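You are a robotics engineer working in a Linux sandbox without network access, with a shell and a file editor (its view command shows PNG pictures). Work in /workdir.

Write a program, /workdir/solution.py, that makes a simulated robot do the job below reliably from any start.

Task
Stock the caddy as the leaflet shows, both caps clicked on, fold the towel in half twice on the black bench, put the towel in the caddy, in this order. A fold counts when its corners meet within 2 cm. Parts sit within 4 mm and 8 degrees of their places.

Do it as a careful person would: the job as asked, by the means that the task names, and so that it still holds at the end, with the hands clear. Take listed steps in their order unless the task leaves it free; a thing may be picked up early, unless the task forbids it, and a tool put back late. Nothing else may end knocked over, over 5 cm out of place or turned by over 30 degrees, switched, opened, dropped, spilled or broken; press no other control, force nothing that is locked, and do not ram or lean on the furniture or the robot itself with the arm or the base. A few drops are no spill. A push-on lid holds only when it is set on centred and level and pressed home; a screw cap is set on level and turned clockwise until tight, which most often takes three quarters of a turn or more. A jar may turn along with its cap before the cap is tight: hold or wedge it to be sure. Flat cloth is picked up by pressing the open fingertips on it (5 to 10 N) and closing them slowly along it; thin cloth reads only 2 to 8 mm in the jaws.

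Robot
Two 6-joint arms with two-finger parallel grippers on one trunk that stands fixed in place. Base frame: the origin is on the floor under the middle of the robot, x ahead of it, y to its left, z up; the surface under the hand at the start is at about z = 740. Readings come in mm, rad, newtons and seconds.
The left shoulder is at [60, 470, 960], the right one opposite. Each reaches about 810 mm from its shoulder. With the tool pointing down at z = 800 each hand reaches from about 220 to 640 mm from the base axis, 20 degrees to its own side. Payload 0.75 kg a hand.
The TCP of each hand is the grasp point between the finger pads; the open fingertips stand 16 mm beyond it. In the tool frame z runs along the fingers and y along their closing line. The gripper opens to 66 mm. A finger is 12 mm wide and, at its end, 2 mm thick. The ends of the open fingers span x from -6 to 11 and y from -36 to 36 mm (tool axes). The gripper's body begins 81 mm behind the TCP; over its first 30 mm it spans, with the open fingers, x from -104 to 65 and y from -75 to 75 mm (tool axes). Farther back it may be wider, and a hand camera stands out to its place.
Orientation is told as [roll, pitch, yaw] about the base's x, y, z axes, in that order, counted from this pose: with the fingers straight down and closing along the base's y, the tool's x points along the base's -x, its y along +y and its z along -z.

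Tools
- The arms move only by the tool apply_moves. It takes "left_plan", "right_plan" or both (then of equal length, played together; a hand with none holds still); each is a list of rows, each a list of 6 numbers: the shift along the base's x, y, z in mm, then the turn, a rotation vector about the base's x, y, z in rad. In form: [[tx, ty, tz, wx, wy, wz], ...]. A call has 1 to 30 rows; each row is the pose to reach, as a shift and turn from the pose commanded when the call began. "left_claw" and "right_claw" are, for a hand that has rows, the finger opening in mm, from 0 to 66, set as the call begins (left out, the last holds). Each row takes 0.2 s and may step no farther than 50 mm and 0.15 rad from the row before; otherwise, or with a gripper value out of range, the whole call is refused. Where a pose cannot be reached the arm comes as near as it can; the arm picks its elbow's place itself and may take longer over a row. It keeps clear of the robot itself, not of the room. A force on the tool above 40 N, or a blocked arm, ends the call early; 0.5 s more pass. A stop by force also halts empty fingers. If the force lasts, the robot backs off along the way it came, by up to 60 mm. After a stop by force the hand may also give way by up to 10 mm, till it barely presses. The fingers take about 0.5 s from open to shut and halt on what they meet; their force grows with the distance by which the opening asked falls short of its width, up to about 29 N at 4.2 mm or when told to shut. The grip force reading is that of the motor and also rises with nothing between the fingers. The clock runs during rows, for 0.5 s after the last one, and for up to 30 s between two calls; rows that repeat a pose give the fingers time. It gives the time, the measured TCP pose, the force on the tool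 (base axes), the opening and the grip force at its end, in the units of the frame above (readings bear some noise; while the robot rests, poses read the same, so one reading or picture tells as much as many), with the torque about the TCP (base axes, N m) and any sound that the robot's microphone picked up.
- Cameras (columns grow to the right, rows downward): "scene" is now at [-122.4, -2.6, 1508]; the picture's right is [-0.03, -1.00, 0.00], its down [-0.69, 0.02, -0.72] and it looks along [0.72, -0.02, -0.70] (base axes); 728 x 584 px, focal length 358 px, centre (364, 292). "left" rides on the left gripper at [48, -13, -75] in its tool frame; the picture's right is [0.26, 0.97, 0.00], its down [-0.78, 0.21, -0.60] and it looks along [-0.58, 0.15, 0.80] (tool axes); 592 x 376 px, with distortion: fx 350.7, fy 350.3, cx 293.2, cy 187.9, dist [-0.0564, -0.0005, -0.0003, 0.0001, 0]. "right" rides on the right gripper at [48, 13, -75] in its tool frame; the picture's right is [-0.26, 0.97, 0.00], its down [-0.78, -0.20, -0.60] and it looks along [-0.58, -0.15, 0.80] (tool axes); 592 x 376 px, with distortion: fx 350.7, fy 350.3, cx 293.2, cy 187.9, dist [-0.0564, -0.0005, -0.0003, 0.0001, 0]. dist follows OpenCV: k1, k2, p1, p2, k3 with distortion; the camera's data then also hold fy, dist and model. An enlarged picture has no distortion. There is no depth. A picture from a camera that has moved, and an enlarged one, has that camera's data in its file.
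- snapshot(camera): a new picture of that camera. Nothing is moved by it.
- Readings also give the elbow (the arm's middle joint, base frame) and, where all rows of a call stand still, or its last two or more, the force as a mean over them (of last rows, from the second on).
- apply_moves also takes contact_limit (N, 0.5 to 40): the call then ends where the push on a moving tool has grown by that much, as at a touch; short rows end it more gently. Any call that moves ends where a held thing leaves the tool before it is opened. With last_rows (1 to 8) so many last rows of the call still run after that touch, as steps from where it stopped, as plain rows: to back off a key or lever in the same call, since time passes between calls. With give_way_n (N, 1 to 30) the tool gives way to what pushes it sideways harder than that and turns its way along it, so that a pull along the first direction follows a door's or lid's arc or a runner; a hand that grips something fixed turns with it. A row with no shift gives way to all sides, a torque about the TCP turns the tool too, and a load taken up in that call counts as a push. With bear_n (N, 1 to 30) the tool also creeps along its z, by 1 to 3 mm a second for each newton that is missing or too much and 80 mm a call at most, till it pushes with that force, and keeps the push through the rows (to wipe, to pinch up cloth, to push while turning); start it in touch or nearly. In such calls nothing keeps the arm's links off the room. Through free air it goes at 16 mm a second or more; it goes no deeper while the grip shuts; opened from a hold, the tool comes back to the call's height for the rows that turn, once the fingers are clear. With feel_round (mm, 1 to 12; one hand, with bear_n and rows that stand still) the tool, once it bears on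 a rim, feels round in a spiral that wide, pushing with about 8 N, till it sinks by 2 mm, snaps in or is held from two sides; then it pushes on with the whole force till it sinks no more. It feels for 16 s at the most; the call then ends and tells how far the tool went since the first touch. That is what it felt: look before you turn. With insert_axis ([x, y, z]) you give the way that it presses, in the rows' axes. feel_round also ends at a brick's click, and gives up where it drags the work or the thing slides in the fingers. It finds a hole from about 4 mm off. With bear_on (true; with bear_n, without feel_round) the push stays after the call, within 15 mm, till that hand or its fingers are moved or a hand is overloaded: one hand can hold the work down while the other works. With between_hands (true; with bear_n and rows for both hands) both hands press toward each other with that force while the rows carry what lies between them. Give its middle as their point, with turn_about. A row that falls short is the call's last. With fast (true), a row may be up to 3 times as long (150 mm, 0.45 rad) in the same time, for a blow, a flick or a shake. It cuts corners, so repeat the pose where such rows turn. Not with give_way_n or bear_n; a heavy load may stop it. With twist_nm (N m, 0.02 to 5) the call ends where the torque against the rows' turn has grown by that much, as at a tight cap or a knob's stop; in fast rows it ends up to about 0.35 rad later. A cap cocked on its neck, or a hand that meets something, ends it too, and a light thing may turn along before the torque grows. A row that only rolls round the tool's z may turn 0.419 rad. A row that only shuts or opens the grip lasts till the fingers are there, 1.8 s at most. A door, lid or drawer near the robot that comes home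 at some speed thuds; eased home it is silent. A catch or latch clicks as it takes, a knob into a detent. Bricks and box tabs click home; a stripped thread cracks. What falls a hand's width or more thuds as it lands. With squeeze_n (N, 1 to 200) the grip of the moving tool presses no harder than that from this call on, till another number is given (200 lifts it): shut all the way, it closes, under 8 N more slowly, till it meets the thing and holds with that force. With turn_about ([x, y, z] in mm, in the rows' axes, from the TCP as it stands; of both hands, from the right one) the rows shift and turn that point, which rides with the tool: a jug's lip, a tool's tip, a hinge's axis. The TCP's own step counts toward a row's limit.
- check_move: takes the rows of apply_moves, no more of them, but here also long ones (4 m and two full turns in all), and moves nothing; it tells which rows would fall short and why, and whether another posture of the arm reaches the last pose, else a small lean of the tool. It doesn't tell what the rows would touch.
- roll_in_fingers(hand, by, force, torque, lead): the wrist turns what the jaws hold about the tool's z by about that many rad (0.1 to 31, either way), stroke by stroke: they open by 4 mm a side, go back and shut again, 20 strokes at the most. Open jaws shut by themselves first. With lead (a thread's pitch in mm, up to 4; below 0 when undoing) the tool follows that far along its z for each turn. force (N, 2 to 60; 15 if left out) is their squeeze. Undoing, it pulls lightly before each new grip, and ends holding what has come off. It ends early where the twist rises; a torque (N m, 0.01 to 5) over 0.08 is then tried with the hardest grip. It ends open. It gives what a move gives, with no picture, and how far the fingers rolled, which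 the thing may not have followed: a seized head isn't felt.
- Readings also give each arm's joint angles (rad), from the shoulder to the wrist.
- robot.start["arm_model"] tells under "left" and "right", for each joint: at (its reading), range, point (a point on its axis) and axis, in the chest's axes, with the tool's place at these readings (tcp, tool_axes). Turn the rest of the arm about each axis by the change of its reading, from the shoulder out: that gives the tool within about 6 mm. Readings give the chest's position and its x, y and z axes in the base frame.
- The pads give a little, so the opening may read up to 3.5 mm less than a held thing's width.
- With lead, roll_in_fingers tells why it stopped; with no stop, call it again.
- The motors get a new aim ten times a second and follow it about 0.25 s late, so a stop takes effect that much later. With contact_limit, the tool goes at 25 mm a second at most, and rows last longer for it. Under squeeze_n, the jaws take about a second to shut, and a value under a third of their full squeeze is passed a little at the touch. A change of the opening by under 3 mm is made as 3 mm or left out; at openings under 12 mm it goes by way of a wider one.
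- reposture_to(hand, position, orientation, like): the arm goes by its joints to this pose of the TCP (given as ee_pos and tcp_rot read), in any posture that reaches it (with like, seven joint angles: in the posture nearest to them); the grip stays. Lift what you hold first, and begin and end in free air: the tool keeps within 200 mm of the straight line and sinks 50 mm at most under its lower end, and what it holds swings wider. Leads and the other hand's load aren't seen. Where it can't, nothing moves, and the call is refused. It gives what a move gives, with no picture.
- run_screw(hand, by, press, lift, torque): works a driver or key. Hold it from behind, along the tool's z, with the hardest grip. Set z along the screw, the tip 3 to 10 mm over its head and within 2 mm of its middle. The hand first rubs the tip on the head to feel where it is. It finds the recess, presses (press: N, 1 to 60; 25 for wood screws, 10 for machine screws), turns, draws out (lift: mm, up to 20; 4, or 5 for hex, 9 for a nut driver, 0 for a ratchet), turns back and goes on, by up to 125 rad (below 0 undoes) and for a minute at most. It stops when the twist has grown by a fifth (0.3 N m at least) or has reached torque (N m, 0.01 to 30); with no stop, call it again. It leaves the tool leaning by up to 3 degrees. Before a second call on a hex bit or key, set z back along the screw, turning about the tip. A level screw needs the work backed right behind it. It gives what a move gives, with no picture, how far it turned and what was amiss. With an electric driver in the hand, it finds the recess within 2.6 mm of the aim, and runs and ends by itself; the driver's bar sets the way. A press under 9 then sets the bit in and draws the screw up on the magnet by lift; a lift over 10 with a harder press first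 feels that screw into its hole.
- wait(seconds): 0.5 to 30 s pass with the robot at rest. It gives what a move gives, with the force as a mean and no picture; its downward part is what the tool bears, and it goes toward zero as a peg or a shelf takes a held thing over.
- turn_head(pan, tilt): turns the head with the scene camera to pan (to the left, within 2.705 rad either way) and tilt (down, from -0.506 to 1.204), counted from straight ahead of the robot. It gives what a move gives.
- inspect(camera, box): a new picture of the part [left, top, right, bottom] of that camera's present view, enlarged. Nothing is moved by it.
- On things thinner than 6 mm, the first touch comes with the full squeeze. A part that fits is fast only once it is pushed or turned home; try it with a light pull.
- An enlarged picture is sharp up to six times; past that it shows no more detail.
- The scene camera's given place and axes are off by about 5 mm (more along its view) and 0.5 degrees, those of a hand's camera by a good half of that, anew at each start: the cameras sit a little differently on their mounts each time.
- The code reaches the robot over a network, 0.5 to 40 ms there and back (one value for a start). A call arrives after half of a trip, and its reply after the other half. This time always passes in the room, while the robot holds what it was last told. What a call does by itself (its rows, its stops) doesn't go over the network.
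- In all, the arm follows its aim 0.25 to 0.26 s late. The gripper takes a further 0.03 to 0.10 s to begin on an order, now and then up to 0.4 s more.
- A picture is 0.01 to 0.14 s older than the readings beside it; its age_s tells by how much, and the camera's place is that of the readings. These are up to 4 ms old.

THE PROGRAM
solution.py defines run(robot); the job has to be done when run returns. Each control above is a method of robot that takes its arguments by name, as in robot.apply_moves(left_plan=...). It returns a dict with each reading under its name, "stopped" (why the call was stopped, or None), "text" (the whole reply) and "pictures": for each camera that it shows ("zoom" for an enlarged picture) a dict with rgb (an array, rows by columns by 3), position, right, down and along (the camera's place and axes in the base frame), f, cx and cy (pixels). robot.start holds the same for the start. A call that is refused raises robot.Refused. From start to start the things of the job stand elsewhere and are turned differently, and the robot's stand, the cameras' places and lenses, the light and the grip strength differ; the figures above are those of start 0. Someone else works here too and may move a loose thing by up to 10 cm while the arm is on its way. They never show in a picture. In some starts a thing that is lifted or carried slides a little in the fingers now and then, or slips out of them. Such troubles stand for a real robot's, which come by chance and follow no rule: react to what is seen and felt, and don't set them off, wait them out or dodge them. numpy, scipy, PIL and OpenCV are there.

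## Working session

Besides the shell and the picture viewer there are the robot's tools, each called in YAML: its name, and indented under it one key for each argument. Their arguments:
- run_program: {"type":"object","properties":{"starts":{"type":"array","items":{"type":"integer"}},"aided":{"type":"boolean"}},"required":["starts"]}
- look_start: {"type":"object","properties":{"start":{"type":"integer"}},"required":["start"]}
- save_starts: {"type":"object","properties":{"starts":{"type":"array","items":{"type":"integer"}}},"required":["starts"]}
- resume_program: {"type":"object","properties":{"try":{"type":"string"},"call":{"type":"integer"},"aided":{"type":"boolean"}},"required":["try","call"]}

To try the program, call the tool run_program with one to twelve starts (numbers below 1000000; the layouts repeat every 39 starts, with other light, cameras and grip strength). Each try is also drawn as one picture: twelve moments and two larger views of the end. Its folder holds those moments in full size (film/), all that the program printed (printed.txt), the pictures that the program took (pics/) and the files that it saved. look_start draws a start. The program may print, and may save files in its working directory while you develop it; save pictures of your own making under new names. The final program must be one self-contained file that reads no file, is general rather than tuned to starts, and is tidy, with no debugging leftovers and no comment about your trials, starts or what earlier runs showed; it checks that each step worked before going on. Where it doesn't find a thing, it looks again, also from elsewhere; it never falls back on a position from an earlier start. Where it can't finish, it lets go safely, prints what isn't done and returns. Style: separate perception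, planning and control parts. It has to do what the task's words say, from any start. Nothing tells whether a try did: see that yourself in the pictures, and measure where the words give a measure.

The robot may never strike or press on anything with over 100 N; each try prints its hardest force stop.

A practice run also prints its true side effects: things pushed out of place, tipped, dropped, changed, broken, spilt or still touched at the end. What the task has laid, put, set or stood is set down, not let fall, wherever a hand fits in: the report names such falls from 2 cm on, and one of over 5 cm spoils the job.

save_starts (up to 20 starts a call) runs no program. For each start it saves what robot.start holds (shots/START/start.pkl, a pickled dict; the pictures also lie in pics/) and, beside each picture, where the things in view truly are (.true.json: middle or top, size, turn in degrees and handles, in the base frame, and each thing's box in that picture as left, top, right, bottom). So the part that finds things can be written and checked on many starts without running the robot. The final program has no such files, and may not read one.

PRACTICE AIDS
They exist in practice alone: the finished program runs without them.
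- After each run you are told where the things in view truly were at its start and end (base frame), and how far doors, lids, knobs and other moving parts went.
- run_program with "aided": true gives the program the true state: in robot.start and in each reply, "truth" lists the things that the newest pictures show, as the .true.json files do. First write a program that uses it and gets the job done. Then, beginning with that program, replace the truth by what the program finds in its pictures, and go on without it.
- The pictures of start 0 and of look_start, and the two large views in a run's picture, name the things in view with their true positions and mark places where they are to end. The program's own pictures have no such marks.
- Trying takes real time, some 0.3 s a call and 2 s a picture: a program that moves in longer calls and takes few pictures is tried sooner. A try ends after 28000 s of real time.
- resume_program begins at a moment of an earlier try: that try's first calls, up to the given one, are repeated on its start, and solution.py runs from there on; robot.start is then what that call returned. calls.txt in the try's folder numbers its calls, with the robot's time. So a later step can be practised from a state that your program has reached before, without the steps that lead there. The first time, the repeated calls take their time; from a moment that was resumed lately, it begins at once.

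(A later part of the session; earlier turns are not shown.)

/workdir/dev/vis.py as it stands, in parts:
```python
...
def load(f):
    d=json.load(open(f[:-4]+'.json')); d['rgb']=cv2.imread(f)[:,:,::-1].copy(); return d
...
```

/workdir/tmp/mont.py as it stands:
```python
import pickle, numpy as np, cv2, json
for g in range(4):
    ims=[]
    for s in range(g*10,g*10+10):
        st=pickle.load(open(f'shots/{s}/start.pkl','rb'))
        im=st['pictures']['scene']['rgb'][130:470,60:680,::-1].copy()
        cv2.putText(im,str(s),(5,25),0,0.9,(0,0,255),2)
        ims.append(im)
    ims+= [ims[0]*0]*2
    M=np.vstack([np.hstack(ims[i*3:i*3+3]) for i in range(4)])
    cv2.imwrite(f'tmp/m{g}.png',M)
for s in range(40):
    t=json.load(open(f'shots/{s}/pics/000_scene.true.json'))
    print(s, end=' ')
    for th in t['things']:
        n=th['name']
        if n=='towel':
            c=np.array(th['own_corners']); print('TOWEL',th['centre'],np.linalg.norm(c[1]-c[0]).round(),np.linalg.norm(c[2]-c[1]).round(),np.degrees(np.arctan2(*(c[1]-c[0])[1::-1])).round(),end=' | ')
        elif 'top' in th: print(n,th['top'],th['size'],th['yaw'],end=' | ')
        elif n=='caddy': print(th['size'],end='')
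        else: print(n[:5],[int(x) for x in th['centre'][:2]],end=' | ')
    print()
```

```bash
cd /workdir && cat src/a_geom.py src/k_kin.py src/p_ctl.py src/dev.py
```

```text
"""Stocks the clean-up caddy, folds the towel twice and lays it in the caddy.

Lengths are in mm, angles in rad, places in the robot's base frame.
The file has four parts: geometry, perception, planning and control.
"""
import cv2
import numpy as np
from scipy.spatial.transform import Rotation

# ======================================================================
# Geometry
# ======================================================================

UP = np.array([0.0, 0.0, 1.0])
TOOL_DOWN = np.diag([-1.0, 1.0, -1.0])
SIDES = {"left": 1.0, "right": -1.0}


class Failure(Exception):
    """A step cannot be done."""


def vec(*values):
    return np.array(values, float)


def norm(v):
    return float(np.linalg.norm(v))


def unit(v):
    return np.asarray(v, float) / max(norm(v), 1e-9)


def turn(w):
    """Rotation matrix of a rotation vector."""
    return cv2.Rodrigues(np.asarray(w, float))[0]


def turn_of(matrix):
    """Rotation vector of a rotation matrix."""
    return Rotation.from_matrix(matrix).as_rotvec()


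def turn_between(a, b):
    """The smallest rotation that takes direction a to direction b."""
    axis = np.cross(unit(a), unit(b))
    return turn(unit(axis) * np.arctan2(norm(axis), unit(a) @ unit(b)))


def heading(v):
    return float(np.arctan2(v[1], v[0]))


def along(angle):
    return vec(np.cos(angle), np.sin(angle), 0.0)


def wrap(angle):
    return (angle + np.pi) % (2 * np.pi) - np.pi


def at_height(point, z):
    return vec(point[0], point[1], z)


def tool_axes(yaw, lean=0.0, roll=0.0):
    """Tool orientation: the fingers lean toward the heading yaw and close across it."""
    return turn([0, 0, yaw]) @ turn([0, -lean, 0]) @ turn([roll, 0, 0]) @ TOOL_DOWN


class Chain:
    """Kinematics of one arm, and how its soft joints trail their aim."""

    MOVING = [0, 1, 3, 4, 5, 6]

    def __init__(self, start, side):
        model = start["arm_model"][side]
        origin, axes = np.array(start["chest position"]), np.array(start["chest axes"])
        self.home = np.array(model["at"])[self.MOVING]
        self.limits = np.array(model["range"])[self.MOVING]
        self.points = np.array(model["point"])[self.MOVING] @ axes + origin
        self.axes = [unit(a) for a in np.array(model["axis"])[self.MOVING] @ axes]
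        self.tcp = np.array(model["tcp"]) @ axes + origin
        self.tool = turn(turn_of((np.array(model["tool_axes"]) @ axes).T))
        self.shoulder = self.points[1]

    def forward(self, joints):
        """TCP, tool axes and Jacobian at these joint angles."""
        rot, shift, points, axes = np.eye(3), np.zeros(3), [], []
        for point, axis, angle in zip(self.points, self.axes, joints - self.home):
            points.append(rot @ point + shift)
            axes.append(rot @ axis)
            step = turn(axis * angle)
            shift = shift + rot @ (point - step @ point)
            rot = rot @ step
        tcp, axes = rot @ self.tcp + shift, np.array(axes)
        return tcp, rot @ self.tool, np.vstack([np.cross(axes, tcp - np.array(points)).T, axes.T])

    def inverse(self, position, rotation, joints):
        """Joint angles for a pose, found from a nearby posture."""
        joints = np.array(joints, float)
        for _ in range(25):
            tcp, axes, jacobian = self.forward(joints)
            error = np.r_[position - tcp, 200 * turn_of(rotation @ axes.T)]
            if np.abs(error).max() < 0.03:
                break
            jacobian[3:] *= 200
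            step = np.linalg.solve(jacobian.T @ jacobian + 25 * np.eye(6), jacobian.T @ error)
            joints = np.clip(joints + step * min(1.0, 0.4 / np.abs(step).max()), *self.limits.T)
        return joints

    def trailing(self, position):
        """Per joint: its sag under gravity, and half the width of its friction band."""
        radius = norm((position - self.shoulder)[:2])
        sag = vec(0, 1.5 + 0.036 * radius, 9.5, 0, 1.5, 0)
        band = vec(4.5, 0.5 + 0.024 * radius, 8.5, 2.5, 2.0, 4.0)
        return sag / 1000, band / 1000


# ======================================================================
# Control
# ======================================================================

class Arm:
    """One arm's state: what it reads, what it was told, and where it truly is."""

    def __init__(self, rig, side):
        self.rig, self.side = rig, side
        self.chain = Chain(rig.readings, side)
        self.aim = None
        self.aim_known = False
        self.skew = np.eye(3)
        self.offset = np.zeros(3)

    def read(self, name):
        return self.rig.readings[f"{self.side}_{name}"]

    @property
    def opening(self):
        return self.read("opening")

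    def read_pose(self):
        rotation = Rotation.from_euler("xyz", self.read("tcp_rot")).as_matrix() @ TOOL_DOWN
        return np.array(self.read("ee_pos"), float), rotation

    def pose(self):
        """The true pose: the reading, corrected by what the hand camera last showed."""
        position, rotation = self.read_pose()
        return position + self.offset, self.skew @ rotation

    def joints(self):
        return self.chain.inverse(*self.read_pose(), np.array(self.read("joint angles"))[Chain.MOVING])

    def guess_aim(self, pushing=0.0):
        """Reckon the commanded pose anew, after the robot changed it by itself."""
        position = self.read_pose()[0]
        joints = self.joints() - self.chain.trailing(position)[0]
        position, rotation, _ = self.chain.forward(joints)
        self.aim, self.aim_known = (position - pushing * UP, rotation), False

    def aims_for(self, poses):
        """Commands that bring the tool through these true poses despite sag and friction."""
        joints = self.joints()
        sag, band = self.chain.trailing(self.read_pose()[0])
        lag = joints - self.chain.inverse(*self.aim, joints)
        drag = np.clip((sag - lag) / band, -1, 1)
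        rest = lag - (sag - band * drag)
        aims = []
        for position, rotation in poses:
            target = self.chain.inverse(position - self.offset, self.skew.T @ rotation, joints)
            drag = np.clip(drag + (target - joints) / 0.003, -1, 1)
            if self.aim_known:
                rest = rest * np.exp(-np.abs(target - joints) / 0.05)
            sag, band = self.chain.trailing(position)
            aims.append(self.chain.forward(target - (sag - band * drag) - rest)[:2])
            joints = target
        return aims


class Rig:
    """The robot's controls, in absolute poses."""

    def __init__(self, robot):
        self.robot, self.readings = robot, robot.start
        self.calls = 0  # dev
        self.arms = {side: Arm(self, side) for side in SIDES}
        self.left, self.right = self.arms["left"], self.arms["right"]
        for arm in self.arms.values():
            arm.guess_aim()

    def call(self, control, **arguments):
        reply = getattr(self.robot, control)(**arguments)
        if "left_ee_pos" in reply:
            self.readings = reply
        dev_call(self, control, arguments, reply)  # dev
        return reply

    def anchor(self, arm):
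        """Make the commanded pose known again. The hand must be in free air."""
        if arm.aim_known:
            return
        position, rotation = arm.aim
        angles = Rotation.from_matrix(rotation @ TOOL_DOWN).as_euler("xyz")
        try:
            reply = self.call("reposture_to", hand=arm.side, position=position.tolist(),
                              orientation=angles.tolist(), like=arm.read("joint angles"))
            arm.aim_known = not reply["stopped"]
        except self.robot.Refused:
            pass

    def send(self, aims, **options):
        """Play commanded poses, a list for each arm, in calls of 30 rows at the most."""
        count = len(next(iter(aims.values())))
        for first in range(0, count, 30):
            plans = {}
            for arm, poses in aims.items():
                plans[f"{arm.side}_plan"] = [
                    np.r_[position - arm.aim[0], turn_of(rotation @ arm.aim[1].T)].tolist()
                    for position, rotation in poses[first:first + 30]]
            reply = self.call("apply_moves", **plans, **options)
            for arm, poses in aims.items():
                arm.aim = poses[min(first + 30, count) - 1]
                if reply["stopped"]:
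                    arm.aim, arm.aim_known = arm.read_pose(), False
                elif "bear_n" in options or f"{arm.side} hand out of reach" in reply["text"]:
                    arm.guess_aim(options.get("bear_n", 0.0))
            if reply["stopped"]:
                break
        return reply

    def follow(self, paths, speed=150.0, **options):
        """Move one or both tools through true waypoints, starting and ending gently."""
        routes = {arm: [arm.pose()] + list(path) for arm, path in paths.items()}
        lengths = np.max([[max(norm(b[0] - a[0]), 270 * norm(turn_of(b[1] @ a[1].T)), 1e-3)
                           for a, b in zip(route, route[1:])] for route in routes.values()], axis=0)
        marks = np.r_[0, np.cumsum(lengths)]
        stations, done = [], 0.0
        while done < marks[-1]:
            done = min(marks[-1], done + min(0.2 * speed, 8 + done, 4 + 0.5 * (marks[-1] - done)))
            stations.append(done)
        aims = {}
        for arm, route in routes.items():
            poses = []
            for station in stations:
                i = min(np.searchsorted(marks, station) - 1, len(lengths) - 1)
                share, (p, r), (q, s) = (station - marks[i]) / lengths[i], route[i], route[i + 1]
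                poses.append((p + share * (q - p), turn(share * turn_of(s @ r.T)) @ r))
            aims[arm] = arm.aims_for(poses)
        return self.send(split_long_steps(aims), **options)

    def move(self, arm, position, rotation=None, **options):
        rotation = arm.pose()[1] if rotation is None else rotation
        return self.follow({arm: [(position, rotation)]}, **options)

    def settle(self, targets, within=1.5, tries=4):
        """Nudge the tools till their readings are at the targets; tells the error left."""
        for attempt in range(tries + 1):
            errors = {arm: max(norm(p - arm.pose()[0]), 100 * norm(turn_of(r @ arm.pose()[1].T)))
                      for arm, (p, r) in targets.items()}
            astray = {arm: [targets[arm]] for arm in targets if errors[arm] > within}
            if not astray or attempt == tries:
                break
            self.follow(astray)
        dev_log("settled", attempt, list(errors.values()))  # dev
        return max(errors.values())

    def stay(self, arms, rows=1, **options):
        return self.send({arm: [arm.aim] * rows for arm in arms}, **options)

    def claw(self, arms, opening, rows=1, **options):
        return self.stay(arms, rows, **{f"{arm.side}_claw": float(opening) for arm in arms}, **options)


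def split_long_steps(aims):
    """Put in rows wherever a step between commanded poses is too long for one row."""
    result = {arm: [] for arm in aims}
    last = {arm: arm.aim for arm in aims}
    for row in zip(*aims.values()):
        steps = {arm: (p - last[arm][0], turn_of(r @ last[arm][1].T)) for arm, (p, r) in zip(aims, row)}
        count = 1 + int(max(max(norm(shift) / 48, norm(w) / 0.14) for shift, w in steps.values()))
        for arm, (shift, w) in steps.items():
            p, r = last[arm]
            result[arm] += [(p + shift * k / count, turn(w * k / count) @ r) for k in range(1, count + 1)]
            last[arm] = result[arm][-1]
    return result


import json, pickle, time, os
_LOG = None
TRUTH = []
def dev_log(*a):
    global _LOG
    if _LOG is None: _LOG = open('log.txt', 'w')
    def f(x):
        if isinstance(x, (np.ndarray, float, np.floating)): return np.round(x, 1 if np.abs(x).max(initial=0) > 20 else 2).tolist()
        if isinstance(x, (list, tuple)): return [f(y) for y in x]
        return x
    print(*[f(x) for x in a], file=_LOG, flush=True)
def dev_call(rig, control, arguments, reply):
    rig.calls += 1
    if 'truth' in reply: TRUTH[:] = reply['truth']
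    if 'left_ee_pos' in reply:
        extra = [l for l in reply['text'].split('\n') if not l.startswith(('left_', 'right_', 'chest', 'head', 'time', 'left j', 'right j', 'stops so'))]
        opts = {k: v for k, v in arguments.items() if not k.endswith('plan') and k not in ('like', 'position', 'orientation')}
        hs = [h for h in SIDES if h + '_plan' in arguments or arguments.get('hand') == h]
        dev_log(' #', rig.calls, reply['time_s'], control[:5], *[x for h in hs for x in (h[0].upper(), reply[h + '_ee_pos'], 'F', reply[h + '_force'], 'op', reply[h + '_opening'])], opts or '', extra or '')
    for name, pic in reply.get('pictures', {}).items():
        os.makedirs('p', exist_ok=True)
        cv2.imwrite(f'p/{rig.calls:03d}_{name}.png', pic['rgb'][:, :, ::-1])
        d = {k: np.asarray(v).tolist() for k, v in pic.items() if k != 'rgb'}
        d['readings'] = {k: v for k, v in rig.readings.items() if k.startswith(('left_', 'right_'))}
        d['camera'] = arguments.get('camera'); d['truth'] = reply.get('truth')
        json.dump(d, open(f'p/{rig.calls:03d}_{name}.json', 'w'))
def truth(name, key=None): return [t for t in TRUTH if t['name'] == name and (key is None or key in t)]
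def variant(n, tag):
    for i in range(999):
        try: os.makedirs(f'/tmp/var_{tag}/{i}'); return i % n
        except FileExistsError: pass
def dev_zoom(rig, pts):
    c = rig.robot.start['pictures'].get('scene') or rig.call('snapshot', camera='scene')['pictures']['scene']
    d = np.array(pts, float) - c['position']; z = d @ c['along']
    u = np.stack([c['cx'] + c['f'] * (d @ c['right']) / z, c['cy'] + c['f'] * (d @ c['down']) / z], -1)
    rig.call('inspect', camera='scene', box=[int(x) for x in (*np.maximum(u.min(0), 0), *np.minimum(u.max(0), (728, 584)))])
```

```bash
cd /workdir && cat src/x_fold1.py src/x_pinch.py dev/vis.py dev/cad.py tmp/ba.py dev/mont.py; cat shots/0/pics/000_scene.true.json | head -c 3500
```

```text
def corners(rig,tag=''):
    rig.call('snapshot',camera='scene'); t=truth('towel')[0]; C=np.array(t['own_corners']); dev_log('TOWEL',tag,C,t['top_z'],t['lies_open']); return C
def fold1(rig,v):
    A=list(rig.arms.values())
    for a in A: rig.anchor(a)
    rig.follow({a:[(vec(380,SIDES[a.side]*300,930),tool_axes(0))] for a in A},speed=200)
    C=corners(rig); full=[[200,280,740],[200,-280,740],[650,280,860],[650,-280,860]]
    L,R=rig.left,rig.right
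    far={R:C[2],L:C[3]}; near={R:C[1],L:C[0]}; sg={L:1,R:-1}
    yaw0,yaw1,op,inx,iny,rise,end=[(.785,.785,26,15,15,110,22),(.785,1.57,26,15,15,110,22),(1.57,1.57,24,15,12,110,22),(0,0,26,2,18,110,22),(1.57,1.57,16,11,12,110,22),(.785,1.57,36,18,18,140,22)][v]
    G={a:at_height(far[a]+[-inx,-sg[a]*iny,0],775) for a in A}; O={a:tool_axes(-sg[a]*yaw0) for a in A}
    rig.follow({a:[(G[a]+20*UP,O[a]),(G[a],O[a])] for a in A},left_claw=op,right_claw=op)
    rig.settle({a:(G[a],O[a]) for a in A})
    rig.follow({a:[(G[a]-13*UP,O[a])] for a in A})
    for a in A:
        rig.stay([a],4,bear_n=7)
        rig.claw([a],0,5,bear_n=7)
    P={a:a.pose()[0] for a in A}
    rig.follow({a:[(P[a]+[-4,0,30],O[a])] for a in A},speed=60)
    for a in A: rig.anchor(a); rig.call('snapshot',camera=a.side)
    E={a:at_height(near[a]+[0,-sg[a]*iny,0],760+end) for a in A}
    def arc(a,t): return P[a]+(E[a]-P[a])*(1-np.cos(t*np.pi))/2+[0,0,rise*np.sin(t*np.pi)], tool_axes(-sg[a]*(yaw0+(yaw1-yaw0)*t))
    rig.follow({a:[arc(a,t) for t in np.linspace(.2,.6,5)] for a in A},speed=100)
    dev_zoom(rig,full); corners(rig,'mid')
    rig.follow({a:[arc(a,t) for t in np.linspace(.7,1,4)] for a in A},speed=100)
    corners(rig,'end'); rig.call('snapshot',camera='left')
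    rig.claw(A,20)
    rig.follow({a:[(a.pose()[0]+[-8,0,40],a.pose()[1]),(vec(330,sg[a]*420,950),tool_axes(0))] for a in A})
    dev_zoom(rig,[[200,260,740],[200,-260,740],[500,260,760],[500,-260,760]]); C=corners(rig,'done'); dev_log('ERR',C[3]-C[0],C[2]-C[1])
def run(robot):
    rig=Rig(robot); v=variant(6,'f'); dev_log('VARIANT',v); fold1(rig,v)
def corners(rig,tag=''):
    rig.call('snapshot',camera='scene'); t=truth('towel')[0]; C=np.array(t['own_corners']); dev_log('TOWEL',tag,C,t['top_z'],t['lies_open']); return C
def run(robot):
    rig=Rig(robot); v=variant(6,'f'); dev_log('VARIANT',v)
    A=list(rig.arms.values()); L,R=rig.left,rig.right; sg={L:1,R:-1}
    for a in A: rig.anchor(a)
    rig.follow({a:[(vec(380,SIDES[a.side]*300,930),tool_axes(0))] for a in A},speed=200)
    force,slow=[(7,0),(7,1),(10,0),(4,0),(7,2),(14,0)][v]
    k=0
    for op,edge in [(30,8),(40,8),(40,0),(40,-8),(54,4),(54,-10),(34,20),(66,-18)]:
        C=corners(rig); ends={L:(C[0],C[3]),R:(C[1],C[2])}; k+=1
        G={}; O={}
        for a in A:
            p,q=ends[a]; s=[.85,.5][k%2]; e=p+(q-p)*s; d=unit(q-p); n=np.cross(UP,d)*-sg[a]
            G[a]=at_height(e+n*(op/2+edge),772); O[a]=tool_axes(heading(d))
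        rig.follow({a:[(G[a]+20*UP,O[a]),(G[a],O[a])] for a in A},left_claw=op,right_claw=op,squeeze_n=200)
        rig.follow({a:[(G[a]-10*UP,O[a])] for a in A})
        res=[]
        for a in A:
            rig.stay([a],3,bear_n=force); t=rig.readings['time_s']
            if slow==1: rig.claw([a],0,8,bear_n=force,squeeze_n=6); rig.claw([a],0,1,squeeze_n=200)
            elif slow==2:
                for w in np.arange(op-8,5,-8): rig.claw([a],w,1,bear_n=force)
                rig.claw([a],0,3,bear_n=force)
            else: rig.claw([a],0,5,bear_n=force)
            res+=[round(rig.readings['time_s']-t,1),a.opening]
        P={a:a.pose()[0] for a in A}
        for i in range(2):
            if not rig.follow({a:[(P[a]+[0,-sg[a]*12,45],O[a])] for a in A},speed=60)['stopped']: break
        dev_log('RES',op,edge,res,'after',[a.opening for a in A])
        rig.call('snapshot',camera='left')
        rig.follow({a:[(P[a]+[0,sg[a]*op*.5,12],O[a])] for a in A},speed=60)
        rig.claw(A,30)
        rig.follow({a:[(a.pose()[0]+[0,0,50],O[a])] for a in A})
        for a in A: rig.anchor(a)
import numpy as np, cv2, json, pickle, glob
from scipy.spatial.transform import Rotation as Rot
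def ex(w): return Rot.from_rotvec(w).as_matrix()
def rv(R): return Rot.from_matrix(R).as_rotvec()
def load(f):
    d=json.load(open(f[:-4]+'.json')); d['rgb']=cv2.imread(f)[:,:,::-1].copy(); return d
class View:
    def __init__(s,pic):
        s.rgb=pic['rgb']; s.p=np.array(pic['position'],float)
        A=np.array([pic['right'],pic['down'],pic['along']],float).T
        u,_,v=np.linalg.svd(A); s.R=u@v
        s.f=np.array([pic['f'],pic.get('fy',pic['f'])]); s.c=np.array([pic['cx'],pic['cy']])
        s.k=np.array(pic.get('dist',[0,0,0,0,0]),float)
        s.img=cv2.GaussianBlur(np.sqrt(s.rgb.astype(np.float32)+4),(0,0),0.8)
        s.H,s.W=s.rgb.shape[:2]
    def px(s,Q):
        x=Q[...,:2]/np.maximum(Q[...,2:],1); r2=np.minimum((x*x).sum(-1,keepdims=True),2.5)
        return x*(1+s.k[0]*r2+s.k[1]*r2*r2)*s.f+s.c
    def sample(s,u,img=None):
        u=(u-0.5).astype(np.float32)
        return cv2.remap(s.img if img is None else img,u[...,0].reshape(len(u),-1),u[...,1].reshape(len(u),-1),cv2.INTER_LINEAR,borderMode=cv2.BORDER_REPLICATE).reshape(u.shape[:-1]+(-1,))
def line(a,b,n):
    a=np.array(a,float);b=np.array(b,float); t=(np.arange(n)[:,None]+.5)/n
    return np.hstack([a+(b-a)*t,np.tile((b-a)/np.linalg.norm(b-a),(n,1))])
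def arc(c,r,z,a0,a1,n):
    a=a0+(a1-a0)*(np.arange(n)+.5)/n
    return np.stack([c[0]+r*np.cos(a),c[1]+r*np.sin(a),z+0*a,-np.sin(a),np.cos(a),0*a],1)
def sides(c,r,z0,z1,eye,n):
    d=eye[:2]-c; a=np.arctan2(d[1],d[0]); w=np.arccos(min(r/np.linalg.norm(d),1))
    return np.vstack([line([c[0]+r*np.cos(b),c[1]+r*np.sin(b),z0],[c[0]+r*np.cos(b),c[1]+r*np.sin(b),z1],n) for b in (a-w,a+w)]),a,w
def hid_cyl(P,eye,c,r,z0,z1):
    d=eye-P; o=P[:,:2]-c; a=(d[:,:2]**2).sum(1)+1e-9; b=(o*d[:,:2]).sum(1); q=b*b-a*((o*o).sum(1)-r*r)
    sq=np.sqrt(np.maximum(q,0)); t0=(-b-sq)/a; t1=(-b+sq)/a
    s0=(z0-P[:,2])/d[:,2]; s1=(z1-P[:,2])/d[:,2]
    return (q>0)&(np.maximum(np.maximum(t0,np.minimum(s0,s1)),0)<np.minimum(np.minimum(t1,np.maximum(s0,s1)),1))
def search(v,M,R,t,L,mask=None):
    Q=M[:,:3]@R.T+t; u=v.px(Q); T=v.px(Q+0.05*M[:,3:6]@R.T)-u; T/=np.linalg.norm(T,axis=1,keepdims=True)+1e-12
    N=np.stack([-T[:,1],T[:,0]],1); s=np.arange(-L-1,L+1.01,0.5)
    g=u[:,None,None]+s[None,:,None,None]*N[:,None,None]+np.array([-2,-1,0,1,2])[None,None,:,None]*T[:,None,None]
    I=v.sample(g).mean(2); G=np.linalg.norm(I[:,2:]-I[:,:-2],axis=2); s=s[1:-1]
    pk=(G[:,1:-1]>=G[:,2:])&(G[:,1:-1]>G[:,:-2]); sc=np.where(pk,np.minimum(G[:,1:-1],0.6)*np.exp(-.5*(s[1:-1]/L)**2*2),0)
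    j=sc.argmax(1)+1; i=np.arange(len(u)); a,b,c=G[i,j-1],G[i,j],G[i,j+1]
    off=s[j]+0.5*0.5*(a-c)/np.minimum(a-2*b+c,-1e-9)
    e=u+np.clip(off,-L,L)[:,None]*N
    ok=(sc.max(1)>0)&(b>0.08)&(u[:,0]>3)&(u[:,1]>3)&(u[:,0]<v.W-3)&(u[:,1]<v.H-3)&(Q[:,2]>20)
    if mask is not None: ok&=(v.sample(e[:,None],mask)[:,0,0]==0)&(v.sample(u[:,None],mask)[:,0,0]==0)
    return e,N,ok,b
def draw(v,M,R,t,im=None,col=(0,0,255),sc=2):
    if im is None: im=cv2.resize(np.clip(v.rgb[:,:,::-1]*1.4,0,255).astype(np.uint8),None,fx=sc,fy=sc,interpolation=cv2.INTER_CUBIC)
    for u in v.px(M[:,:3]@R.T+t):
        if abs(u).max()<3000: cv2.circle(im,(int((u[0]*sc-.5)*16),int((u[1]*sc-.5)*16)),16,col,-1,cv2.LINE_AA,4)
    return im
from vis import *
D0=dict(x0=122.,x1=200.5,w=105.,h=30.,px=161.,wy=68.,wr=24.,wz=15.,ty=0.,tr=15.,th=70.,sr=4.,sh=78.,ny=-68.,nr=6.,nh=92.,nsh=100.,rim=30.,tw=108.,xn=-124.5,wx=161.,nx=161.,tr2=15.,nr2=6.,iw=104.)
def model(D,eye):
    d=type('D',(),D); L=[]
    L.append(line([d.x1,-d.w,d.h],[d.x1,d.w,d.h],40))
    for s in(-1,1):
        L.append(line([d.x0,s*d.w,d.h],[d.x1,s*d.w,d.h],14))
        L.append(line([d.xn+8,s*d.tw,d.rim],[d.x0-8,s*d.tw,d.rim],30))
    L.append(line([d.x0,-d.w+8,d.h],[d.x0,d.w-8,d.h],30))
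    L.append(line([d.xn,-d.tw+8,d.rim],[d.xn,d.tw-8,d.rim],20))
    L.append(arc([d.wx,d.wy],d.wr,d.h,0,2*np.pi,40))
    for c,r,r2,h,sh in(([d.px,d.ty],d.tr,d.tr2,d.th,d.sh),([d.nx,d.ny],d.nr,d.nr2,d.nh,d.nsh)):
        c=np.array(c); S,a,w=sides(c,r,d.h+4,h-3,eye,10); L.append(S)
        L.append(arc(c,r,d.h,a-w*.8,a+w*.8,int(r)))
        L.append(arc(c,r2,h,0,2*np.pi,30) if r>10 else arc(c,r2,h,a-w,a+w,6))
        L.append(arc(c,d.sr,sh,0,2*np.pi,10))
    M=np.vstack(L); P=M[:,:3]
    hid=np.zeros(len(M),bool)
    for c,r,z0,z1 in(([d.px,d.ty],d.tr-.6,d.h+.5,d.th-1.5),([d.nx,d.ny],d.nr-.6,d.h+.5,d.nh-1),([d.px,d.ty],d.sr-.6,d.th,d.sh-.5)):
        hid|=hid_cyl(P,eye,np.array(c),r,z0,z1)
    return M,~hid
import sys; sys.path.insert(0,'dev')
from cad import *; from mont import mont
from scipy.optimize import least_squares
from scipy.sparse import lil_matrix
np.set_printoptions(precision=2,suppress=True,linewidth=200)
D=dict(D0); D.update(w=108,tw=105,wy=70,ny=-72,ty=-2,wr=23,nr=5,nr2=5,tr=14.5,tr2=14,sr=3.5,px=162,wx=162,nx=162)
V=[]
for run in ['runs/006_start0','runs/006_start1']:
    tr=json.load(open(run+'/truth2.json')); o=np.array([t for t in tr if t['name']=='caddy' and 'top' in t][0]['top'],float); o[2]=740
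    fs=sorted(glob.glob(run+'/pics/*right.png'))[1:17]
    mx=np.percentile([cv2.imread(f).max(2) for f in fs],90,axis=0)
    mask=cv2.dilate(cv2.morphologyEx((mx<52).astype(np.uint8),cv2.MORPH_OPEN,np.ones((3,3))),np.ones((9,9)))
    cv2.imwrite('tmp/mask.png',mask*255)
    for f in fs+[run+'/pics/003_zoom.png']:
        v=View(load(f)); V.append(dict(v=v,o=o,R=v.R.T.copy(),t=v.R.T@(o-v.p),mask=mask if 'right' in f else None,f=f))
for run in glob.glob('runs/005_*'):
    tr=json.load(open(run+'/truth2.json')); o=np.array([t for t in tr if t['name']=='caddy' and 'top' in t][0]['top'],float); o[2]=740
    for f in ['004_zoom.png','005_zoom.png']:
        v=View(load(run+'/pics/'+f)); V.append(dict(v=v,o=o,R=v.R.T.copy(),t=v.R.T@(o-v.p),mask=None,f=run+f))
def fitpose(w,D,Ls):
    v=w['v']
    for L in Ls:
        R,t=w['R'],w['t']; M,vis=model(D,-R.T@t); e,N,ok,b=search(v,M,R,t,L,w['mask']); ok&=vis
        c=R@np.array([150,0,30.])+t
        def f(x):
            Q=(M[ok,:3]@R.T+t-c)@ex(x[:3]).T+c+x[3:]
            return np.r_[((v.px(Q)-e[ok])*N[ok]).sum(1),x[:3]*L*2,x[3:]*L*.02]
        x=least_squares(f,np.zeros(6),loss='cauchy',f_scale=L/4,x_scale=[.01]*3+[1]*3).x
        w['R']=ex(x[:3])@R; w['t']=ex(x[:3])@(t-c)+c+x[3:]
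    w['res']=f(x)[:-6]
for w in V: fitpose(w,D,[20,20,14,10,8,6,4])
keys=[k for k in D if k not in('x1','w','wz','iw','h')]
for it,L in enumerate([6,4,3,3,2.5]):
    for w in V:
        R,t=w['R'],w['t']; w['eye']=-R.T@t; M,vis=model(D,w['eye']); e,N,ok,b=search(w['v'],M,R,t,L,w['mask']); w.update(e=e,N=N,ok=ok&vis)
    n=len(keys); H=np.zeros((n+6*len(V),)*2); g=np.zeros(len(H))
    for i,w in enumerate(V):
        def f(dx,x):
            DD=dict(D); 
            for k,d in zip(keys,dx): DD[k]=D[k]+d
            M,_=model(DD,w['eye'])
            if len(M)!=len(w['ok']): return f(-dx,x)*-1+2*r0
            Q=(M[w['ok'],:3]@ex(x[:3]).T+x[3:])@w['R'].T+w['t']
            return ((w['v'].px(Q)-w['e'][w['ok']])*w['N'][w['ok']]).sum(1)
        r0=f(np.zeros(n),np.zeros(6)); J=[]
        for k in range(n+6):
            x=np.zeros(n+6); x[k]=1e-4; J.append((f(x[:n],x[n:])-r0)/1e-4)
        J=np.array(J).T; W=1/(1+(r0/(L/5))**2); idx=np.r_[0:n,n+6*i:n+6*i+6]
        H[np.ix_(idx,idx)]+=J.T@(J*W[:,None]); g[idx]+=J.T@(r0*W); w['res']=r0
    x=-np.linalg.solve(H+1e-3*np.eye(len(H)),g)
    for k,d in zip(keys,x): D[k]+=d
    for i,w in enumerate(V):
        y=x[n+6*i:n+6*i+6]; w['t']=w['t']+w['R']@y[3:]; w['R']=w['R']@ex(y[:3]); fitpose(w,D,[6,3,2.5])
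print({k:round(float(x),2) for k,x in D.items()})
for w in V[:34]:
    v=w['v']; Rc=w['R'].T; pc=w['o']-Rc@w['t']; dR=Rc@v.R.T
    tcpc=np.array([[-0.26,0.97,0],[-.78,-.2,-.6],[-.58,-.15,.8]])@np.array([-48,-13,75.])
    print(w['f'][9:],len(w['res']),np.median(abs(w['res'])).round(2),'rot',np.degrees(rv(dR)),'cam',pc-v.p,'tcp',pc+Rc@tcpc-v.p-v.R@tcpc)
ims=[draw(w['v'],(lambda a:a[0][a[1]])(model(D,-w['R'].T@w['t'])),w['R'],w['t']) for w in [V[4],V[9],V[17+3],V[-1]]]
mont(ims,'tmp/m.png',2,950)
import sys,cv2,numpy as np,glob
def mont(files,out,cols=3,w=600,label=True):
    ims=[]
    for f in files:
        im=cv2.imread(f) if isinstance(f,str) else f
        im=cv2.resize(im,(w,int(im.shape[0]*w/im.shape[1])),interpolation=cv2.INTER_AREA)
        if label and isinstance(f,str): cv2.putText(im,f.replace('runs/','').replace('pics/','')[-32:-4],(4,16),0,0.5,(0,255,255),1)
        ims.append(im)
    H=max(i.shape[0] for i in ims); ims=[np.pad(i,((0,H-i.shape[0]),(0,0),(0,0))) for i in ims]
    while len(ims)%cols: ims.append(ims[0]*0)
    cv2.imwrite(out,np.vstack([np.hstack(ims[i:i+cols]) for i in range(0,len(ims),cols)]))
if __name__=='__main__': mont(sys.argv[3:],'/workdir/tmp/m.png',int(sys.argv[1]),int(sys.argv[2]))
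{"time_s": 0.0, "things": [{"name": "round brush", "centre": [511.0, 266.0, 768.0], "size": [44.0, 44.0, 56.0], "yaw": -21.0, "tilt": 0, "foot_top_z": [740.0, 796.0], "box": [251, 316, 269, 339]}, {"name": "red tape roll", "centre": [463.0, 371.0, 749.0], "size": [52.0, 52.0, 19.0], "yaw": 154.0, "tilt": 0, "foot_top_z": [740.0, 759.0], "box": [205, 336, 229, 357]}, {"name": "blue tape roll", "centre": [693.0, 206.0, 749.0], "size": [52.0, 52.0, 19.0], "yaw": 159.0, "tilt": 0, "foot_top_z": [740.0, 759.0], "box": [282, 277, 300, 293]}, {"name": "waste bag roll", "centre": [708.0, 277.0, 770.0], "size": [31.0, 31.0, 60.0], "yaw": 23.0, "tilt": 0, "foot_top_z": [740.0, 800.0], "box": [260, 267, 274, 288]}, {"name": "peg cap", "centre": [420.0, 268.0, 748.0], "size": [38.0, 38.0, 16.0], "yaw": 67.0, "tilt": 0, "foot_top_z": [740.0, 756.0], "box": [245, 352, 262, 367]}, {"name": "peg cap", "centre": [341.0, 217.0, 748.0], "size": [38.0, 38.0, 16.0], "yaw": -77.0, "tilt": 0, "foot_top_z": [740.0, 756.0], "box": [260, 378, 277, 395]}, {"name": "towel", "centre": [488.0, -34.0, 743.0], "corners": [[621.0, 173.0, 743.0], [324.0, 166.0, 743.0], [346.0, -235.0, 743.0], [643.0, -228.0, 743.0]], "top_z": 746.0, "own_corners": [[324.0, 166.0, 743.0], [346.0, -235.0, 743.0], [643.0, -228.0, 743.0], [621.0, 173.0, 743.0]], "lies_open": 1.0, "box": [289, 295, 455, 393]}, {"name": "black bench", "top": [614.0, -30.0, 740.0], "size": [638.0, 1210.0], "yaw": 0.0}, {"name": "caddy", "top": [460.0, -375.0, 744.0], "size": [200.0, 234.0], "yaw": -90.0}, {"name": "caddy", "centre": [498.0, -375.0, 790.0], "size": [216.0, 325.0, 100.0], "yaw": -90.0, "tilt": 0, "foot_top_z": [740.0, 840.0], "box": [444, 274, 561, 384]}]}
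```

View /workdir/start0/pics/000_scene.png

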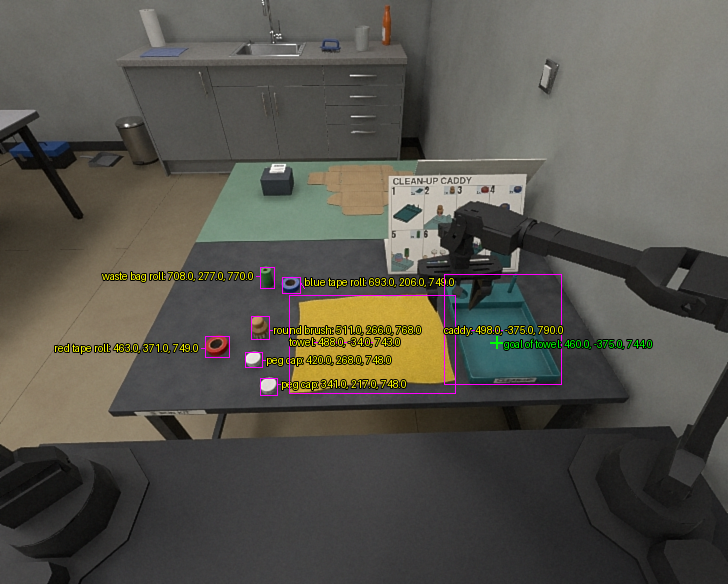

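```bash
cd /workdir && python3 dev/mont.py 2 800 runs/005_start1/pics/003_zoom.png runs/005_start1/pics/005_zoom.png runs/005_start1/pics/006_zoom.png runs/005_start5/pics/006_zoom.png; python3 - <<'E'
import json,numpy as np
for s in range(39):
    T=json.load(open(f'shots/{s}/pics/000_scene.true.json'))['things']
    o=[]
    for t in T:
        if t['name']=='towel': o.append('T'+str([[int(c[0]),int(c[1])] for c in t['own_corners']]).replace(' ',''))
        elif t['name']=='caddy' and 'top' in t: o.append('C%d,%d'%tuple(t['top'][:2]))
        elif 'centre' in t and t['name']!='caddy': o.append(t['name'].split()[0][:3]+'%d,%d'%tuple(t['centre'][:2]))
    print(s,*o)
E
```

```text
0 rou511,266 red463,371 blu693,206 was708,277 peg420,268 peg341,217 T[[324,166],[346,-235],[643,-228],[621,173]] C460,-375
1 rou244,275 red540,407 blu335,242 was310,405 peg614,235 peg620,350 T[[274,190],[261,-212],[557,-231],[571,170]] C360,-375
2 rou382,295 red591,273 blu672,181 was428,358 peg426,180 peg278,208 T[[287,138],[288,-265],[585,-274],[584,129]] C410,-425
3 rou304,242 red310,378 blu644,268 was240,462 peg223,308 peg552,327 T[[236,195],[201,-206],[496,-241],[531,159]] C360,-375
4 rou471,322 red421,470 blu600,222 was391,329 peg412,219 peg508,414 T[[369,176],[360,-226],[657,-242],[665,160]] C460,-375
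5 rou433,255 red422,408 blu577,226 was779,289 peg588,330 peg361,313 T[[318,240],[318,-162],[614,-172],[608,226]] C460,-375
6 rou699,375 red469,461 blu371,435 was388,283 peg521,365 peg519,273 T[[395,214],[394,-188],[691,-198],[691,204]] C510,-375
7 rou363,401 red701,186 blu361,303 was656,446 peg533,293 peg378,218 T[[384,186],[360,-216],[656,-243],[679,158]] C460,-375
8 rou308,346 red541,210 blu349,269 was520,353 peg341,163 peg448,408 T[[352,148],[305,-247],[599,-289],[642,110]] C410,-425
9 rou609,299 red354,438 blu387,243 was280,439 peg248,339 peg434,389 T[[294,196],[305,-206],[602,-208],[591,194]] C360,-375
10 rou334,305 red563,255 blu454,272 was415,454 peg431,372 peg471,193 T[[274,122],[265,-280],[562,-296],[570,106]] C410,-425 lea761,-337
11 rou400,376 red377,259 blu570,386 was460,214 peg480,300 peg492,386 T[[339,171],[357,-231],[654,-227],[636,175]] C460,-375
12 rou458,405 red364,427 blu367,337 was699,206 peg619,348 peg559,253 T[[376,168],[398,-233],[695,-226],[673,175]] C460,-375
13 rou354,318 red528,365 blu441,251 was555,252 peg453,355 peg334,238 T[[377,194],[345,-207],[641,-240],[672,160]] C460,-375
14 rou488,400 red432,273 blu345,325 was616,442 peg678,197 peg422,397 T[[248,205],[251,-197],[548,-205],[545,197]] C410,-375
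15 rou697,350 red594,323 blu426,238 was565,233 peg333,224 peg680,186 T[[307,166],[321,-236],[618,-236],[604,166]] C460,-375
16 rou694,175 red450,475 blu530,311 was553,225 peg576,393 peg345,274 T[[300,161],[311,-241],[608,-243],[597,159]] C410,-375
17 rou530,409 red734,240 blu470,252 was643,308 peg344,235 peg554,213 T[[348,174],[345,-229],[642,-241],[645,161]] C460,-375
18 rou349,470 red593,269 blu245,227 was318,216 peg566,190 peg321,313 T[[237,188],[238,-215],[535,-224],[534,179]] C360,-375 lea721,-337
19 rou304,379 red377,408 blu523,238 was711,417 peg576,339 peg504,373 T[[339,183],[311,-219],[606,-249],[635,151]] C410,-375
20 rou444,320 red432,480 blu709,334 was377,349 peg552,262 peg415,239 T[[359,206],[346,-196],[642,-215],[655,186]] C460,-375
21 rou326,361 red272,240 blu500,319 was521,221 peg697,287 peg636,211 T[[286,181],[273,-221],[570,-240],[582,162]] C410,-375
22 rou423,231 red308,250 blu674,166 was429,372 peg504,214 peg359,356 T[[278,114],[273,-288],[569,-302],[575,100]] C410,-425 lea727,-348
23 rou291,258 red744,230 blu450,245 was440,438 peg629,247 peg562,209 T[[295,180],[267,-221],[563,-251],[590,150]] C410,-375
24 rou567,232 red506,330 blu345,360 was491,457 peg345,238 peg652,282 T[[361,182],[360,-220],[657,-230],[657,172]] C460,-375
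25 rou351,306 red502,402 blu710,199 was342,386 peg579,289 peg304,463 T[[289,168],[313,-233],[610,-226],[586,175]] C410,-375
26 rou318,218 red491,274 blu490,405 was422,269 peg316,344 peg550,197 T[[274,115],[276,-287],[573,-295],[571,107]] C410,-425
27 rou417,453 red681,152 blu342,334 was481,223 peg618,357 peg593,235 T[[329,191],[309,-211],[605,-236],[625,166]] C460,-375
28 rou439,344 red672,236 blu485,221 was741,383 peg572,304 peg514,405 T[[321,172],[310,-230],[607,-247],[617,154]] C460,-375
29 rou705,365 red392,317 blu491,342 was706,205 peg445,459 peg409,246 T[[379,180],[374,-222],[670,-236],[676,166]] C510,-375
30 rou310,410 red675,265 blu539,311 was588,238 peg346,257 peg390,355 T[[253,180],[255,-222],[552,-230],[550,172]] C410,-375
31 rou652,402 red551,393 blu382,229 was349,314 peg482,258 peg561,256 T[[314,163],[340,-238],[637,-229],[611,172]] C460,-375
32 rou355,300 red240,232 blu441,380 was404,223 peg359,405 peg583,207 T[[240,113],[242,-289],[539,-297],[537,105]] C360,-425
33 rou547,324 red457,328 blu458,230 was285,375 peg377,254 peg537,445 T[[260,170],[249,-232],[546,-249],[556,152]] C410,-375
34 rou500,294 red638,403 blu360,279 was434,408 peg473,209 peg618,276 T[[326,199],[307,-203],[604,-226],[622,175]] C460,-375
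35 rou440,243 red451,503 blu672,306 was494,333 peg352,290 peg697,161 T[[370,218],[383,-184],[680,-184],[667,218]] C460,-375
36 rou288,407 red334,327 blu329,232 was440,351 peg672,186 peg258,285 T[[216,169],[229,-233],[526,-233],[513,169]] C360,-375
37 rou358,423 red572,416 blu478,237 was501,487 peg356,302 peg563,286 T[[365,166],[363,-236],[660,-247],[662,154]] C460,-375
38 rou323,252 red356,358 blu456,348 was408,265 peg475,168 peg553,228 T[[248,118],[285,-282],[582,-264],[544,136]] C410,-425
```

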